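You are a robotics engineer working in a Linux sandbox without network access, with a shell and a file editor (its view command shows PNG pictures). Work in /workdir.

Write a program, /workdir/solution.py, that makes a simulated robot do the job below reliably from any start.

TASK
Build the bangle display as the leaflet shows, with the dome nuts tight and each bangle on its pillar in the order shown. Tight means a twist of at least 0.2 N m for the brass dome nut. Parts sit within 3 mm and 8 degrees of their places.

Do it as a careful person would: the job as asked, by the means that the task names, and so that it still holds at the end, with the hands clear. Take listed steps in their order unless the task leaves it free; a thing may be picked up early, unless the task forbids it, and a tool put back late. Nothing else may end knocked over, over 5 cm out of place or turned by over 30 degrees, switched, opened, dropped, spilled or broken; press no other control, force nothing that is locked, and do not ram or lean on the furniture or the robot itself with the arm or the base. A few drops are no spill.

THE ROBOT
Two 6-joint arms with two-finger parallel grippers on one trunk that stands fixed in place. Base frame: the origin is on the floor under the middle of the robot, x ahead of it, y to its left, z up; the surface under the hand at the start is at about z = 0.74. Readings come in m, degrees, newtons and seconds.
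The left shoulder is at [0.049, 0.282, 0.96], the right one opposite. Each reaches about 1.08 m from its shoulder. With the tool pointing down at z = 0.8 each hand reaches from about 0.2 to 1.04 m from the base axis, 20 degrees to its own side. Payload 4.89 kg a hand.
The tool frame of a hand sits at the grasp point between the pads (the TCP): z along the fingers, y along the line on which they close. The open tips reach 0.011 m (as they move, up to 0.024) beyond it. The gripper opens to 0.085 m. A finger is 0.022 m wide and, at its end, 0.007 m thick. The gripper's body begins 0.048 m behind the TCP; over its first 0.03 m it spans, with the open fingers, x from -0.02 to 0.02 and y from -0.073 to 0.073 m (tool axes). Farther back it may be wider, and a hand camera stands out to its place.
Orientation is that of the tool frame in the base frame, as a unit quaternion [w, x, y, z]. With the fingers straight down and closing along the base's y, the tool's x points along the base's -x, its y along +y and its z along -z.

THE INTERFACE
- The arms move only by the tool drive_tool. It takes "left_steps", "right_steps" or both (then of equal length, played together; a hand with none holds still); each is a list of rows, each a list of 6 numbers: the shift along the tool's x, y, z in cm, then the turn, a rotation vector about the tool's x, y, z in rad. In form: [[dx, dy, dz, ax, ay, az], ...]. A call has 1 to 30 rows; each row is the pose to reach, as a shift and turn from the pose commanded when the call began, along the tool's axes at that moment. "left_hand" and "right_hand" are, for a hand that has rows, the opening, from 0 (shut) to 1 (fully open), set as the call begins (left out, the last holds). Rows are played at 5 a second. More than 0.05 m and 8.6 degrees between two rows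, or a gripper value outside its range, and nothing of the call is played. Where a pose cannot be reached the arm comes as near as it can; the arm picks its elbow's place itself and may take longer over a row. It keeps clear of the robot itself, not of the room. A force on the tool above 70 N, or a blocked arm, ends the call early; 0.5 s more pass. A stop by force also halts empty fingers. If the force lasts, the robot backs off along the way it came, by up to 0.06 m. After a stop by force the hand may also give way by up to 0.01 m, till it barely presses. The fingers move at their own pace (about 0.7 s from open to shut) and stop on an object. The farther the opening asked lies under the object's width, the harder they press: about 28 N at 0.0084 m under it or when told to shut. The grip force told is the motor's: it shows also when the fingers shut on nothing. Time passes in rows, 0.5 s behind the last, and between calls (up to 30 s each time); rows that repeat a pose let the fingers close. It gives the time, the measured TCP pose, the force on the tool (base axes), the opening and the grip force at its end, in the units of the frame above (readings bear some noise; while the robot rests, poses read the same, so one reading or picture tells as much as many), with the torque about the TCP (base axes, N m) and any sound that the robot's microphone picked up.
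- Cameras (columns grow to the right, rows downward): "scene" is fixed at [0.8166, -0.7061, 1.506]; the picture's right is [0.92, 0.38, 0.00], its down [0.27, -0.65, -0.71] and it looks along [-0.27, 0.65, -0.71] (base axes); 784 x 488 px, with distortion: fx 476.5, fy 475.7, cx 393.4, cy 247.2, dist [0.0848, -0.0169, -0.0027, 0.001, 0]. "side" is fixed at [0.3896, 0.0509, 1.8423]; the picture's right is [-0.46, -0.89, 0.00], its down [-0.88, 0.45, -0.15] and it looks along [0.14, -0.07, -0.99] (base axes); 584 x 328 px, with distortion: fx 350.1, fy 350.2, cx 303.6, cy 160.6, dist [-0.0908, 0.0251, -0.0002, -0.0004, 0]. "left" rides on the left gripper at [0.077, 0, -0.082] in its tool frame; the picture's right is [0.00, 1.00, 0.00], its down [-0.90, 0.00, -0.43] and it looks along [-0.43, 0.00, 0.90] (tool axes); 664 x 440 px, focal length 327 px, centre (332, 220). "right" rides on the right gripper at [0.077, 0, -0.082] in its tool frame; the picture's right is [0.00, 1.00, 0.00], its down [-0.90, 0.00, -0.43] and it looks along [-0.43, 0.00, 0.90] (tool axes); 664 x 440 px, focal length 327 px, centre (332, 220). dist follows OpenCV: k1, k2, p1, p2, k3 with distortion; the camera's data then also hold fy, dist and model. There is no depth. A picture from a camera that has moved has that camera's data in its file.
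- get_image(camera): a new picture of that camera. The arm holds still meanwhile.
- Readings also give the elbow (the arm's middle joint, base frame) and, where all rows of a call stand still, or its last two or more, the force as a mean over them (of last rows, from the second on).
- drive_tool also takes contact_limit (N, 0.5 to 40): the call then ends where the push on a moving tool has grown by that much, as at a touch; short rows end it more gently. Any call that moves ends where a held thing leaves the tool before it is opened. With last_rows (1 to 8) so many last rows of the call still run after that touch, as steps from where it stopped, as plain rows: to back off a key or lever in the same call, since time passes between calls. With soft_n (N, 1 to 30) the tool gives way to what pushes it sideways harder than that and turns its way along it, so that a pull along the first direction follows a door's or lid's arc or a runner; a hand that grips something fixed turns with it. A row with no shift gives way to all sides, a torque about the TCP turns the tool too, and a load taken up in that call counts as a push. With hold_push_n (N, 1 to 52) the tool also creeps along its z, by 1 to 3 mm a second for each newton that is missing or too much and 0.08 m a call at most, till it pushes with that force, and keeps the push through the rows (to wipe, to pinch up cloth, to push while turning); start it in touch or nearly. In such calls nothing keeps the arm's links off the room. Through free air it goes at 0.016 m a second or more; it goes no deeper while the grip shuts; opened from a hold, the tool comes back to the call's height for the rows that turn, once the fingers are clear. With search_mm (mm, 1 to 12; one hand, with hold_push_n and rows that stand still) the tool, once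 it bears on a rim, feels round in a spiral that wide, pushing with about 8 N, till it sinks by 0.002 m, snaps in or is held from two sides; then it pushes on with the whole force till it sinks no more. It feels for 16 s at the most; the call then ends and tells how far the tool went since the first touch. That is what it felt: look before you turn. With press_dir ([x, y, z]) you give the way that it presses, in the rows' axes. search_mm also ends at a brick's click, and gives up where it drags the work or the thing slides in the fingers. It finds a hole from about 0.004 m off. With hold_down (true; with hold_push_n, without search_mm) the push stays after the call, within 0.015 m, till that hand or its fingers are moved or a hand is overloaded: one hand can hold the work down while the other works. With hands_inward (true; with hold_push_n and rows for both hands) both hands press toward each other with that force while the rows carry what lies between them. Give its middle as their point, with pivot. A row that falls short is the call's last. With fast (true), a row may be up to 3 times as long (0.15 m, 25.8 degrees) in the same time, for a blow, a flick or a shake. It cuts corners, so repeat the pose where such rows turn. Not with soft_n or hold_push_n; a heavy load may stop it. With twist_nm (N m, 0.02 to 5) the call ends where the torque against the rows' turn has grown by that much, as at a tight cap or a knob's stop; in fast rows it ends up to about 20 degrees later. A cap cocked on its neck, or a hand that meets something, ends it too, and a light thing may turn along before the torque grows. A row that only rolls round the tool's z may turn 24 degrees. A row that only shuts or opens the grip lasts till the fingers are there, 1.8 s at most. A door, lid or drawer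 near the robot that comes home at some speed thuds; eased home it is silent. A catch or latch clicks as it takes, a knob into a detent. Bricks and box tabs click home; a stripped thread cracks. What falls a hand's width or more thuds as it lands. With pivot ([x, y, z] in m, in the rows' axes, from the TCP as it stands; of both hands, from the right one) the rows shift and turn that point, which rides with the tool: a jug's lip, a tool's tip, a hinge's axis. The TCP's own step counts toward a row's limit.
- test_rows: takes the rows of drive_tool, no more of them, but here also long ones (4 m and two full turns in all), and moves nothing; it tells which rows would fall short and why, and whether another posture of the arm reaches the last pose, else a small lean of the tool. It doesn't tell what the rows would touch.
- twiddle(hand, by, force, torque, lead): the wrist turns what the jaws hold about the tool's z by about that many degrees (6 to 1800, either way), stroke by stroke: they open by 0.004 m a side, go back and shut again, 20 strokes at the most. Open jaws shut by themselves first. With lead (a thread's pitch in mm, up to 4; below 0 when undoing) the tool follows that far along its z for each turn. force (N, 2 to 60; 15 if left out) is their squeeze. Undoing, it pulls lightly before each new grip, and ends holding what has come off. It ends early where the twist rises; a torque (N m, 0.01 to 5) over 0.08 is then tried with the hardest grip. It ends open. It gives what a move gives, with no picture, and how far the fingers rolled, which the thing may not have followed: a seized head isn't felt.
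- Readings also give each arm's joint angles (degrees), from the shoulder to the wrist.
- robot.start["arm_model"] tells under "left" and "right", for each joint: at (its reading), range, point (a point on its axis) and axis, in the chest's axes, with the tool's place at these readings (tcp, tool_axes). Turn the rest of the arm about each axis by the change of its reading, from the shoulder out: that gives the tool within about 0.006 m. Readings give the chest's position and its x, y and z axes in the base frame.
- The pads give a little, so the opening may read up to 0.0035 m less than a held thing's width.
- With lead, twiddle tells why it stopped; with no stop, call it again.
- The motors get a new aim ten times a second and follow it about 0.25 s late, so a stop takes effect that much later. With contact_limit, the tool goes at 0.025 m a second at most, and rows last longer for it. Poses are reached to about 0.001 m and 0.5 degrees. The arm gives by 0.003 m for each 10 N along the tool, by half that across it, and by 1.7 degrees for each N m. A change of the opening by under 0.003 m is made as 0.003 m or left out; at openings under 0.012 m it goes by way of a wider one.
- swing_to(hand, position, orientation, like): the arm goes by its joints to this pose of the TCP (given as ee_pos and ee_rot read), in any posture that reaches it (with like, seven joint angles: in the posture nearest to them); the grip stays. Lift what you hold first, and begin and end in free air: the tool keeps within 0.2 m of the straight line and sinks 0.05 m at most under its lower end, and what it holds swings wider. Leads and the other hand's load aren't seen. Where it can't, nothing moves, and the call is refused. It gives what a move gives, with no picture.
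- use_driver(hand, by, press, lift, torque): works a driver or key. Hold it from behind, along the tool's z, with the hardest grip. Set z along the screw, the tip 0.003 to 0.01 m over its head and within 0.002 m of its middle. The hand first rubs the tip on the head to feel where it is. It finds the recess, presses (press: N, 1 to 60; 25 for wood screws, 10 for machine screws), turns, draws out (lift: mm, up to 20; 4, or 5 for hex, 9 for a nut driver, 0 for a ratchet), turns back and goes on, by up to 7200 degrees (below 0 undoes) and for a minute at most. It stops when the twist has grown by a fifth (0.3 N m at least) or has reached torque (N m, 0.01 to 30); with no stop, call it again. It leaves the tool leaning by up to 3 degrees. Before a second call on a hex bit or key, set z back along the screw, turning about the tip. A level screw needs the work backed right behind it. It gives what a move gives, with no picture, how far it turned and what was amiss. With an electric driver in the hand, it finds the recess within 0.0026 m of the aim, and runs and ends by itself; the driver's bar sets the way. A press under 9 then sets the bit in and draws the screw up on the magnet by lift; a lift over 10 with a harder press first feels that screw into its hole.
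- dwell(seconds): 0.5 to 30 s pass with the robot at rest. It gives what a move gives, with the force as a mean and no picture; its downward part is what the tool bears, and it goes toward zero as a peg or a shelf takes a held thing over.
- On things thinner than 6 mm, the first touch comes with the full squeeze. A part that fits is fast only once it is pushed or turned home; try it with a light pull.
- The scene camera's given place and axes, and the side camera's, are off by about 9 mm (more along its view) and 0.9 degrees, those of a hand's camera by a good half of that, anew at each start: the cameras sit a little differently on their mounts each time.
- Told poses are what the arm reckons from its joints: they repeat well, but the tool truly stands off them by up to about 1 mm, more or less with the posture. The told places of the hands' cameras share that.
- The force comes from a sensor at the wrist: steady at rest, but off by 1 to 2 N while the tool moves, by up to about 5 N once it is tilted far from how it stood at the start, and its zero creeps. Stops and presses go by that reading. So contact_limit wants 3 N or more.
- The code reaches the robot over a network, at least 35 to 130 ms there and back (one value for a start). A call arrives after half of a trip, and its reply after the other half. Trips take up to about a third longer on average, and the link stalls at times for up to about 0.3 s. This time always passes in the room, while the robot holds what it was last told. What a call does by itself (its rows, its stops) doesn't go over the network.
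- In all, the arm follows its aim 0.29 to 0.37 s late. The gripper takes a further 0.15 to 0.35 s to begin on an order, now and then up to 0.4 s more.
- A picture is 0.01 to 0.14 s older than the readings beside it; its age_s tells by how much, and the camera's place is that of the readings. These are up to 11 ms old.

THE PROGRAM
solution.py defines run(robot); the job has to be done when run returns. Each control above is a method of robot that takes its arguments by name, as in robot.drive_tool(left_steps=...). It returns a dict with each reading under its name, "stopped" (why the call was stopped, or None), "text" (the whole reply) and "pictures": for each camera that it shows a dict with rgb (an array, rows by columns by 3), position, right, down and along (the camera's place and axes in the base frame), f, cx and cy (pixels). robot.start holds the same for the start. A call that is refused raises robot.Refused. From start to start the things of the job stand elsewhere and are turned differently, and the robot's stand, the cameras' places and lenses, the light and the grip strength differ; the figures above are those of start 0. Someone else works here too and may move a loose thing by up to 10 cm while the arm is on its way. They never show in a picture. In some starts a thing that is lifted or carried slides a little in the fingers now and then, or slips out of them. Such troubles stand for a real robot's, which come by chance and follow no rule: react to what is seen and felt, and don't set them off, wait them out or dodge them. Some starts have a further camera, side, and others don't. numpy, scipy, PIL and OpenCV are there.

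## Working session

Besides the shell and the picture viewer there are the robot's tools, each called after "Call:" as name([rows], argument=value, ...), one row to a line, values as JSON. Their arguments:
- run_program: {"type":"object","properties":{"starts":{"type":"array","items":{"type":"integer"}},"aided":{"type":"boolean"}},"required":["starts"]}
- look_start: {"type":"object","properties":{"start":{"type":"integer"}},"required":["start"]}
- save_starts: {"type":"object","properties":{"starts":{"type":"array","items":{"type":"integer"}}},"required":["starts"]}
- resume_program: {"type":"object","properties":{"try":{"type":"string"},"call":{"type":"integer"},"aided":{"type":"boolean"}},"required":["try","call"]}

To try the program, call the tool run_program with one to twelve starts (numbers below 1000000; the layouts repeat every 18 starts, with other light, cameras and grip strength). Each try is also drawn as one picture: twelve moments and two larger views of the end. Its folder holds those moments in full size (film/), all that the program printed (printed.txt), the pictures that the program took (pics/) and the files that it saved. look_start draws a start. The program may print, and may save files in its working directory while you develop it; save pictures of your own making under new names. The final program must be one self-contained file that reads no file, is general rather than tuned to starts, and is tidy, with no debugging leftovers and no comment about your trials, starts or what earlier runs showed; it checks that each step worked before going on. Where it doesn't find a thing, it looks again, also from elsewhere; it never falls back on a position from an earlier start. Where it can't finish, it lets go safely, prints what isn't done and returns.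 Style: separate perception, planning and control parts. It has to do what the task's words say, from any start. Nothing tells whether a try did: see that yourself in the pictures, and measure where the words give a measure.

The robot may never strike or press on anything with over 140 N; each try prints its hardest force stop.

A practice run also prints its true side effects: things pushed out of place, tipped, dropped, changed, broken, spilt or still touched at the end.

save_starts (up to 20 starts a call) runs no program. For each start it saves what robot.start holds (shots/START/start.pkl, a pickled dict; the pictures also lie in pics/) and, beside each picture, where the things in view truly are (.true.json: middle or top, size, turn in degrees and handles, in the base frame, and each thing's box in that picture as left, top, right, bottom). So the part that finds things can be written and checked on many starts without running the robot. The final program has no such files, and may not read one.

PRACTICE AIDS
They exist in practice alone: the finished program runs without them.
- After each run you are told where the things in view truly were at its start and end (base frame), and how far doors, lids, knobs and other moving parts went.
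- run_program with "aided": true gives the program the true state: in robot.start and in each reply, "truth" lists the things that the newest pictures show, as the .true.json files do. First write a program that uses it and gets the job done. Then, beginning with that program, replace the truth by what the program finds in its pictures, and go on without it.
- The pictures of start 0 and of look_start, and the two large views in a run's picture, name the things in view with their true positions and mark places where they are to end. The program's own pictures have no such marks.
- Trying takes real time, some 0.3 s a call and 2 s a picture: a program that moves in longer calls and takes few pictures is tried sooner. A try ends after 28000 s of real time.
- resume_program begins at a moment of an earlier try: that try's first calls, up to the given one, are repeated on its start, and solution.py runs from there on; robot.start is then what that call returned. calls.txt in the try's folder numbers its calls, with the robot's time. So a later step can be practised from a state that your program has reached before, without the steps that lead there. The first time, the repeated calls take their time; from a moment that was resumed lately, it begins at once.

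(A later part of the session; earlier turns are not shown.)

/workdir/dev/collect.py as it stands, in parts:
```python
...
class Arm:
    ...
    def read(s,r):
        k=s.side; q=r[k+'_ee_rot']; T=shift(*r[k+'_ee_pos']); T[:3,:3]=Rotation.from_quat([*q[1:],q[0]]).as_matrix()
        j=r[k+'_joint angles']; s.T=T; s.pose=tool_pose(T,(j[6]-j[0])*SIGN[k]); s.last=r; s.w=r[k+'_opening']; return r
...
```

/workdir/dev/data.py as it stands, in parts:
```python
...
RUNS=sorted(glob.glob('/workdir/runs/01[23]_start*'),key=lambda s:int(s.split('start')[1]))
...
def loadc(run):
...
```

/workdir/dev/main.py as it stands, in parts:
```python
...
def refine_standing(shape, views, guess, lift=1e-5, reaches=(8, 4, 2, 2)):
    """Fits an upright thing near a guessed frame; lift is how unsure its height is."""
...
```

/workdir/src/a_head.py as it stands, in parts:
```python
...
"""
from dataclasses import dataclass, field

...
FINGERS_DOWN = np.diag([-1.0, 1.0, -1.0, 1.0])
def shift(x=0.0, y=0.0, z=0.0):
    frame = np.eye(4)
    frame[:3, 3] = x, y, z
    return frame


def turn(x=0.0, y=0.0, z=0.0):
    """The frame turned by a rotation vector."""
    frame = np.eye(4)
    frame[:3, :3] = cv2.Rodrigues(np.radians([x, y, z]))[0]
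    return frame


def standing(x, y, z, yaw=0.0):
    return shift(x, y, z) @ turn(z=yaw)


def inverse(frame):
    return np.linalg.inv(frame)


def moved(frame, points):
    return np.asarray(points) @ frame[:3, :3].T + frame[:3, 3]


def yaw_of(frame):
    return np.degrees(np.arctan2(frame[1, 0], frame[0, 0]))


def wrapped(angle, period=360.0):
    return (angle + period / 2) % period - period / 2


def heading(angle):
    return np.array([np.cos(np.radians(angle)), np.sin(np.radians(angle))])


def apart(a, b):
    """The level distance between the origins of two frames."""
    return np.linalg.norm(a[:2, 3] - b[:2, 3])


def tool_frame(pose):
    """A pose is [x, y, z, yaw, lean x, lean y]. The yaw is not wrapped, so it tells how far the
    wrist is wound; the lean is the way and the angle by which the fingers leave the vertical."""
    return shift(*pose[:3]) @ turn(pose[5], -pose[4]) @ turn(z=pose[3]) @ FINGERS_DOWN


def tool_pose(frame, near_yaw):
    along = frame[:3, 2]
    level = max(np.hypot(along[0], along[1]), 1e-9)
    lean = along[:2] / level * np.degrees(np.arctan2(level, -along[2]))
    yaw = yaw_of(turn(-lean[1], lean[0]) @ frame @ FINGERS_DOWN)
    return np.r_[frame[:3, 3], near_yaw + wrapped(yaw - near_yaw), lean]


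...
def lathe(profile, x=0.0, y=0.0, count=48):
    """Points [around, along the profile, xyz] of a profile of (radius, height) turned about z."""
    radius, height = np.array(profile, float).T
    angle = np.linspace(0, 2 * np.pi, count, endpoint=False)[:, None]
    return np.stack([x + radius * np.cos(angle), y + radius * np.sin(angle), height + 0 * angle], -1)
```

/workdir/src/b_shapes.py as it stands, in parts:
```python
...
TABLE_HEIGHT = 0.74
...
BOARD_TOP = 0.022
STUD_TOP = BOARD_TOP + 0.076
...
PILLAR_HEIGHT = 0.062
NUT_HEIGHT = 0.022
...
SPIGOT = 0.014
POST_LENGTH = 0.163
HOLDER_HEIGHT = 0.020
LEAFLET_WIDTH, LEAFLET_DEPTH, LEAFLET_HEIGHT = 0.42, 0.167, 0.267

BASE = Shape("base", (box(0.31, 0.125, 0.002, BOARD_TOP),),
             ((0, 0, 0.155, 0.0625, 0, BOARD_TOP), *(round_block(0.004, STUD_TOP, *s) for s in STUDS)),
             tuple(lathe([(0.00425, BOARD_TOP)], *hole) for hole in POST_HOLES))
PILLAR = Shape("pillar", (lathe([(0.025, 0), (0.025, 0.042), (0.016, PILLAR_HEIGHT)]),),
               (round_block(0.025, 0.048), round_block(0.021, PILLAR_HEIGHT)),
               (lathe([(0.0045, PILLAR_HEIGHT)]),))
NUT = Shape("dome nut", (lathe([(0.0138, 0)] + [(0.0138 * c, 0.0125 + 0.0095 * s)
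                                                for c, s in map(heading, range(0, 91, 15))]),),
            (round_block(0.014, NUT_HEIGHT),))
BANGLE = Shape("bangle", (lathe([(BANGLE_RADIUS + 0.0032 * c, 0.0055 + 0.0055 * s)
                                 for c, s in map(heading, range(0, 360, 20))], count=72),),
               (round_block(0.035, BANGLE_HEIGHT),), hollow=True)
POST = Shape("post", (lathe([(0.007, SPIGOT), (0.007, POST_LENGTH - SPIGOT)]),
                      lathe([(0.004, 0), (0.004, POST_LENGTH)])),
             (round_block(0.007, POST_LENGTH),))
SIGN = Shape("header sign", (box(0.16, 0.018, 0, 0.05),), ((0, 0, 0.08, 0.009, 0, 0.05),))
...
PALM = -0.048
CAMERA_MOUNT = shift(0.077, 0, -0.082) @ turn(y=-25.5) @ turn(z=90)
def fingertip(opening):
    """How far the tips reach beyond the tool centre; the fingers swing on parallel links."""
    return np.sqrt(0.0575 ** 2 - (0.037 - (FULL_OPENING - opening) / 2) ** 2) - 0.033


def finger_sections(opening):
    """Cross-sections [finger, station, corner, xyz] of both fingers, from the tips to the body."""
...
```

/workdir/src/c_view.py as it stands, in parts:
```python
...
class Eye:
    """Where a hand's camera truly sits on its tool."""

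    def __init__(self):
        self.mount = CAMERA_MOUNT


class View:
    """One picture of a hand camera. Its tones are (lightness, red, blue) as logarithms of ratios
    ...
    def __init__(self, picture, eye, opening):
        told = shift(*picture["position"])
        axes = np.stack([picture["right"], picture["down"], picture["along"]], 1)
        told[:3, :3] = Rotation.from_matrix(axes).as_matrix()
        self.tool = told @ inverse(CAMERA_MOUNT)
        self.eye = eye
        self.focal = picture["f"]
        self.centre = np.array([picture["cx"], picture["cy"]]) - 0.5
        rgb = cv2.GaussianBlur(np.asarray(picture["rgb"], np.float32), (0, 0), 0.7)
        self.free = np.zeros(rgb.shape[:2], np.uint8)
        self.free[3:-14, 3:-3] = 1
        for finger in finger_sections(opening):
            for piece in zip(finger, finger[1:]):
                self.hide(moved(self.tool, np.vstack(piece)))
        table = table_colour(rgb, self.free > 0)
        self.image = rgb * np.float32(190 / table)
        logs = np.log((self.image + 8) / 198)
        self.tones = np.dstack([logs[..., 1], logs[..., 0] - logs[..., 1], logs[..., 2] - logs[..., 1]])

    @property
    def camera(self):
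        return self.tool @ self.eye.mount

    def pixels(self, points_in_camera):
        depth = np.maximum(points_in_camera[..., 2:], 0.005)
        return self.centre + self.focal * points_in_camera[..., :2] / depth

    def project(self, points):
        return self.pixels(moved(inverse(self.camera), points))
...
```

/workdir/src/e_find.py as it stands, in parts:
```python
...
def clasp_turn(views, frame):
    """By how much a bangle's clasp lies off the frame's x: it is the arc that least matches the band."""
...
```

```bash
cd /workdir && python3 - <<'E'
import re
p='src/b_shapes.py'; s=open(p).read()
s=s.replace("(0.025, 0.042), (0.016, PILLAR_HEIGHT)","(0.025, 0.045), (0.016, PILLAR_HEIGHT)")
s=s.replace("lathe([(0.004, 0), (0.004, POST_LENGTH)])),","lathe([(0.003, 0), (0.0039, 0.0012), (0.0039, POST_LENGTH - 0.0012), (0.003, POST_LENGTH)])),")
s=s.replace("0.42, 0.167, 0.267","0.43, 0.167, 0.267")
open(p,'w').write(s)
p='src/c_view.py'; s=open(p).read()
s=s.replace('''    """Where a hand's camera truly sits on its tool."""

    def __init__(self):
        self.mount = CAMERA_MOUNT
''','''    """Where a hand's camera truly sits on its tool, and the datum, which corrects the arm's told
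    poses so that the table lies at TABLE_HEIGHT."""

    def __init__(self):
        self.mount = CAMERA_MOUNT
        self.datum = np.eye(4)
''')
s=s.replace('''        self.tool = told @ inverse(CAMERA_MOUNT)
        self.eye = eye
''','''        self.picture, self.eye, self.opening = picture, eye, opening
        self.tool = eye.datum @ told @ inverse(CAMERA_MOUNT)
''')
s=s.replace('''    @property
    def camera(self):''','''    def afresh(self):
        """The same picture by what is now known of the eye, with nothing but the fingers hidden."""
        return View(self.picture, self.eye, self.opening)

    @property
    def camera(self):''')
open(p,'w').write(s)
E
cat > src/f_plan.py <<'E'
# =====================================================================================
# Planning: reach and clearance
# =====================================================================================

SIDES = {"left": 1, "right": -1}
WINDING_LIMIT = 168.0
LEAST_SPARE_REACH = 0.012


@dataclass(eq=False)
class Thing:
    """A thing in the room. seat is its frame on the base once it is mounted."""
    shape: Shape
    frame: np.ndarray
    colour: str = None
    seat: np.ndarray = None

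    @property
    def name(self):
        return f"{self.colour} {self.shape.name}" if self.colour else self.shape.name

    @property
    def cloud(self):
        return np.vstack([solid.reshape(-1, 3) for solid in self.shape.solids])


def shoulder(side):
    return np.array([0.06, 0.42 * SIDES[side], 0.96])


def stretch(side, frame):
    """How much reach the arm has to spare at a tool frame, and the yaw that leaves its wrist unwound."""
    along = frame[:3, 2]
    wrist = frame[:3, 3] - 0.242 * along - shoulder(side)
    radius = max(np.hypot(wrist[0], wrist[1]), 0.2)
    yaw = np.degrees(np.arctan2(wrist[1], wrist[0]) + SIDES[side] * np.arcsin(0.134 / radius))
    link = np.array([-along[2], along[:2] @ heading(yaw)])
    span = [np.sqrt(radius ** 2 - 0.134 ** 2), wrist[2]] - 0.1 * link / np.linalg.norm(link)
    return 0.817 - np.linalg.norm(span), yaw


def leaned(side, pose):
    """The pose, leaned away from the shoulder as far as the arm needs to reach it."""
    pose = np.array(pose, float)
    outward = pose[:2] - shoulder(side)[:2]
    for _ in range(120):
        if stretch(side, tool_frame(pose))[0] >= LEAST_SPARE_REACH:
            break
        pose[4:] += 0.5 * outward / np.linalg.norm(outward)
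    return pose


def viewpoint(side, spot, yaw, height):
    """The pose from which the hand's camera sees a spot of the table from a height."""
    level = np.asarray(spot)[:2] + (0.077 - 0.27 * height) * heading(yaw)
    return leaned(side, [*level, TABLE_HEIGHT + height - 0.082, yaw, 0, 0])


def hand_points(opening):
    """Points on the undersides of fingers, palm, body, camera and wrist, in the tool's frame."""
    sections = finger_sections(opening)
    rims = np.concatenate([sections, (sections + np.roll(sections, 1, 2)) / 2], 2)
    fingers = [rims[:, :-1] * (1 - share) + rims[:, 1:] * share for share in (0, 1 / 3, 2 / 3)]
    half_span = sections[1, -1, 2, 1]
    palm = [[x, y, PALM] for x in np.linspace(-0.02, 0.02, 5) for y in np.linspace(-half_span, half_span, 15)]
    camera = [[x, y, z] for x in np.linspace(0.03, 0.11, 8) for y in np.linspace(-0.035, 0.035, 7)
              for z in (-0.065, -0.13) if z > -0.1 or x > 0.1 or abs(y) > 0.03]
    body = lathe([(0.03, -0.075), (0.045, -0.075), (0.048, -0.12), (0.05, -0.16),
                  (0.065, -0.19), (0.075, -0.24)], count=20)
    return np.vstack([np.reshape(part, (-1, 3)) for part in (fingers, palm, camera, body)])


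def blocks_of(things):
    """The room that things take, as rows of (x, y, top, cos, sin, half length, half width, rounding)."""
    return np.reshape([[*moved(thing.frame, [x, y, top]), *heading(yaw_of(thing.frame)), *size]
                       for thing in things for x, y, *size, top in thing.shape.blocks], (-1, 8))


def clearance(points, blocks):
    """The least distance from points to blocks, which reach from the table up to their tops."""
    x, y, top, cos, sin, half_length, half_width, rounding = np.float32(blocks).T
    points = np.float32(points)[..., None]
    dx, dy = points[:, 0] - x, points[:, 1] - y
    level = np.hypot(np.maximum(np.abs(dx * cos + dy * sin) - half_length, 0),
                     np.maximum(np.abs(dy * cos - dx * sin) - half_width, 0)) - rounding
    return np.min(np.hypot(np.maximum(level, 0), np.maximum(points[:, 2] - top, 0)), initial=1.0)


# =====================================================================================
# Planning: grasps
# =====================================================================================

@dataclass(frozen=True)
class Hold:
    """How a part is handled: the height of the grip on it, how far the tips reach past the grip,
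    its width there, the opening to approach with, and how far it slides down onto its seat."""
    height: float
    depth: float
    width: float
    opening: float
    entry: float


HOLDS = {
    PILLAR: Hold(0.030, 0.012, 0.050, 0.066, STUD_TOP - BOARD_TOP),
    NUT: Hold(0.007, 0.004, 0.0276, 0.041, 0.007),
    BANGLE: Hold(0.0055, 0.004, 0.068, 0.082, PILLAR_HEIGHT + NUT_HEIGHT),
    POST: Hold(0.1285, 0.019, 0.014, 0.030, SPIGOT),
    SIGN: Hold(0.032, 0.016, 0.018, 0.034, SPIGOT),
}
LOOK_RISE = 0.09


def grip_frame(shape, spin, tilt, cant=0.0):
    """The tool's frame in a part's frame: spun about the part's axis and tilted about the line on
    which the fingers close. On a flat part the grip moves toward the tips' lower corners."""
    hold = HOLDS[shape]
    cornerward = 0.0003 * np.clip(tilt, -20, 20) * (hold.height < 0.01)
    depth = hold.depth * (1 - min(abs(tilt), 20) / 45)
    return (shift(z=hold.height) @ turn(z=spin) @ turn(x=cant) @ FINGERS_DOWN @ turn(y=tilt)
            @ shift(cornerward, 0, depth - fingertip(hold.width)))


def rate(side, frame, rise, points, blocks):
    """The pose for a tool frame, and its cost; the hand must also be able to rise straight from it."""
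    spare, unwound = stretch(side, frame)
    spare = min(spare, stretch(side, shift(z=rise) @ frame)[0])
    pose = tool_pose(frame, unwound)
    winding = abs(pose[3] - unwound) / WINDING_LIMIT
    if spare < LEAST_SPARE_REACH or winding > 1:
        return pose, np.inf
    hand = moved(frame, points)
    room = min(clearance(hand, blocks), hand[points[:, 2] <= PALM, 2].min() - TABLE_HEIGHT)
    if room < 0.002:
        return pose, np.inf
    return pose, 0.04 / min(room, 0.025) + 0.03 / min(spare, 0.06) + winding ** 4


@dataclass
class Grasp:
    side: str
    pick: np.ndarray
    place: np.ndarray
    in_hand: np.ndarray
    cost: float


def plan_grasp(thing, goal, others, poses):
    """The best way for one of the arms, which stand at poses, to take a thing to its goal, or None."""
    shape, hold = thing.shape, HOLDS[thing.shape]
    points = hand_points(hold.opening)
    at_pick = blocks_of(others)
    at_place = blocks_of([other for other in others if other.seat is None or apart(other.frame, goal) > 0.01])
    if shape is SIGN:
        spins, cants = np.array([0.0, 180.0]), (0, -4, 4, -8, 8)
    else:
        spins, cants = np.arange(0, 360, 7.5), (0,)
    if shape is BANGLE:
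        spins = spins[np.abs(wrapped(spins, 180)) <= 52.5]
    best = None
    for tilts in ((0,), (-6, 6), (-12, 12), (-18, 18), (-26, 26)):
        for side, tilt, cant in itertools.product(poses, tilts, cants):
            base_cost = (abs(tilt) + 2 * abs(cant)) / 6
            if best and best.cost < base_cost + 4.2:
                continue
            picks, pick_costs = map(np.array, zip(*(
                rate(side, thing.frame @ grip_frame(shape, spin, tilt, cant), 0.04, points, at_pick)
                for spin in spins)))
            places, place_costs = map(np.array, zip(*(
                rate(side, goal @ grip_frame(shape, spin, tilt), hold.entry + 0.01, points, at_place)
                for spin in spins)))
            costs = (base_cost + (pick_costs + np.abs(picks[:, 3] - poses[side][3]) / 300)[:, None]
                     + place_costs + np.abs(picks[:, 3:4] - places[:, 3]) / 300)
            if shape is BANGLE:
                costs[~np.eye(len(spins), dtype=bool)] = np.inf
            i, j = np.unravel_index(costs.argmin(), costs.shape)
            if costs[i, j] < (best.cost if best else np.inf):
                best = Grasp(side, picks[i], places[j], inverse(grip_frame(shape, spins[i], tilt)), costs[i, j])
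    return best


def aligned(tool, in_hand, goal, symmetry):
    """The tool frame nearest to this one that holds a part upright at its goal. symmetry is the
    turn after which the part looks the same, or None for a round one."""
    part = tool @ in_hand
    axis = part[:3, 2]
    upright = turn(*np.degrees(np.cross(axis, [0, 0, 1])) / np.sinc(np.arccos(min(axis[2], 1)) / np.pi))
    spin = wrapped(yaw_of(goal) - yaw_of(upright @ part), symmetry) if symmetry else 0.0
    return shift(*goal[:3, 3]) @ turn(z=spin) @ upright @ shift(*-part[:3, 3]) @ tool


def plan_steadying(side, base, stud, others):
    """The pose in which shut fingers press on their own end of the board, leaning clear of the
    hand that winds the nut at stud."""
    points, blocks = hand_points(0.0), blocks_of([other for other in others if other.shape is not BASE])
    ends = moved(base, [[x, 0.035, BOARD_TOP] for x in (-0.137, 0.137)])
    tip = ends[np.argmax(ends[:, 1] * SIDES[side])]
    inward = np.degrees(np.arctan2(*(stud[:2, 3] - tip[:2])[::-1]))
    options = []
    for lean, way, yaw in itertools.product((10, 20, 30), (-45, -20, 0, 20, 45), range(0, 360, 15)):
        frame = tool_frame([*tip, yaw, *lean * heading(inward + way)]) @ shift(z=-fingertip(0.0))
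        pose, cost = rate(side, frame, 0.03, points, blocks)
        hand = moved(frame, points[points[:, 2] <= PALM])
        gap = np.linalg.norm(hand[:, :2] - stud[:2, 3], axis=1).min() - 0.117
        if gap > 0.008 and cost < np.inf:
            options.append((cost + lean / 10 + 0.08 / min(gap, 0.05), pose))
    return min(options, key=lambda option: option[0])[1] if options else None


# =====================================================================================
# Planning: paths
# =====================================================================================

def route(side, start, goal, points, blocks, margin, lowest):
    """The corners of a way up, across and down, at the least height at which the points (hand and
    load) keep a margin from the blocks and stay above lowest."""
    count = int(np.linalg.norm(goal[:2] - start[:2]) / 0.015 + abs(goal[3] - start[3]) / 8) + 3
    for height in np.arange(max(start[2], goal[2]), 1.3, 0.01):
        across = np.linspace(start, goal, count)
        across[:, 2] = height
        clouds = (moved(tool_frame(leaned(side, pose)), points) for pose in across)
        if all(cloud[:, 2].min() > lowest and clearance(cloud, blocks) > margin for cloud in clouds):
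            break
    return [across[0], across[-1], goal]


def row_count(a, b, length=0.045, angle=8.0):
    """How many rows of the greatest length and angle lie between two poses."""
    return max(np.linalg.norm(b[:3] - a[:3]) / length, (abs(b[3] - a[3]) + np.hypot(*(b - a)[4:])) / angle)


def glide(side, start, corners):
    """Rows from corner to corner that start and end each leg gently and stay within reach."""
    rows, last = [], start
    for corner in corners:
        if row_count(start, corner) < 0.002:
            continue
        count = int(np.ceil(row_count(start, corner))) + 2
        speeds = np.minimum(np.minimum(np.arange(1, count + 1), np.arange(count, 0, -1)), 3)
        for share in np.cumsum(speeds) / speeds.sum():
            row = leaned(side, start + (corner - start) * share)
            rows += list(np.linspace(last, row, int(row_count(last, row, 0.047, 8.3)) + 2)[1:])
            last = row
        start = corner
    return rows + [last]


E
sed -i 's/^from dataclasses import dataclass, field/import itertools\nfrom dataclasses import dataclass/' src/a_head.py; tail -c 50 src/e_find.py | od -c | tail -3; for f in src/?_*.py; do tail -c 3 $f | od -c | head -1; done
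cat > dev/t.py <<'E'
from data import *
import time
err=[]
for run in RUNS:
    V,T,B=loadc(run)
    row=[]
    for t in T:
        if 'bangle' in t['name']:
            F=standing(*t['centre'][:2],B[2,3]); c=t['name'].split()[0]
            f=refine_standing(BANGLE,V,F); e=wrapped(clasp_turn(V,f.frame)+yaw_of(f.frame)-t['yaw']); row.append(f'{c[:3]} {e:4.0f}')
    print(name(run),' '.join(sorted(row)))
E
python3 dev/t.py
```

```text
0000040                   r   e   t   u   r   n       b   e   s   t  \n
0000060  \n  \n
0000062
0000000  \n  \n  \n
0000000  \n  \n  \n
0000000  \n  \n  \n
0000000  \n  \n  \n
0000000  \n  \n  \n
0000000  \n  \n  \n
0 bla    0 blu    1 bro    1 gre    0 pin   -0 pur    1 red   -1 sil    2 tan    2
6 bla   -0 blu    0 bro    0 gre    1 pin    2 pur    3 red    1 sil    1 tan    0
10 bla    2 blu    1 bro   -1 gre   -1 pin   -2 pur   -0 red    0 sil    2 tan    2
19 bla   -2 blu   -1 bro   -1 gre    0 pin   -1 pur   -0 red    2 sil   -0 tan   -2
20 bla   -1 blu    1 bro   -1 gre    1 pin    0 pur    1 red   -1 sil    1 tan    0
21 bla    1 blu    1 bro   -1 gre    1 pin   -2 pur    0 red   -0 sil    1 tan   -1
22 bla    0 blu    1 bro   -1 gre   -1 pin    2 pur   -0 red    1 sil    1 tan    1
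23 bla   -2 blu   -1 bro    0 gre   -2 pin   -0 pur   -0 red    0 sil    1 tan   -0
25 bla    1 blu   -1 bro    1 gre    1 pin    1 pur   -1 red    0 sil    1 tan    1
26 bla    2 blu    2 bro   -0 gre   -0 pin    1 pur   -2 red    1 sil   -1 tan    2
27 bla    1 blu   -1 bro   -2 gre    0 pin    3 pur    1 red    0 sil    1 tan    1
30 bla   -1 blu    0 bro    1 gre   -0 pin   -1 pur    2 red   -0 sil    1 tan   -1
31 bla   -2 blu   -0 bro   -1 gre   -0 pin    2 pur   -1 red    1 sil    1 tan   -0
34 bla   -0 blu    3 bro    1 gre    1 pin    2 pur    1 red    2 sil    1 tan    1
35 bla    2 blu    0 bro   -0 gre   -0 pin   -0 pur    1 red    0 sil   -2 tan   -1
```

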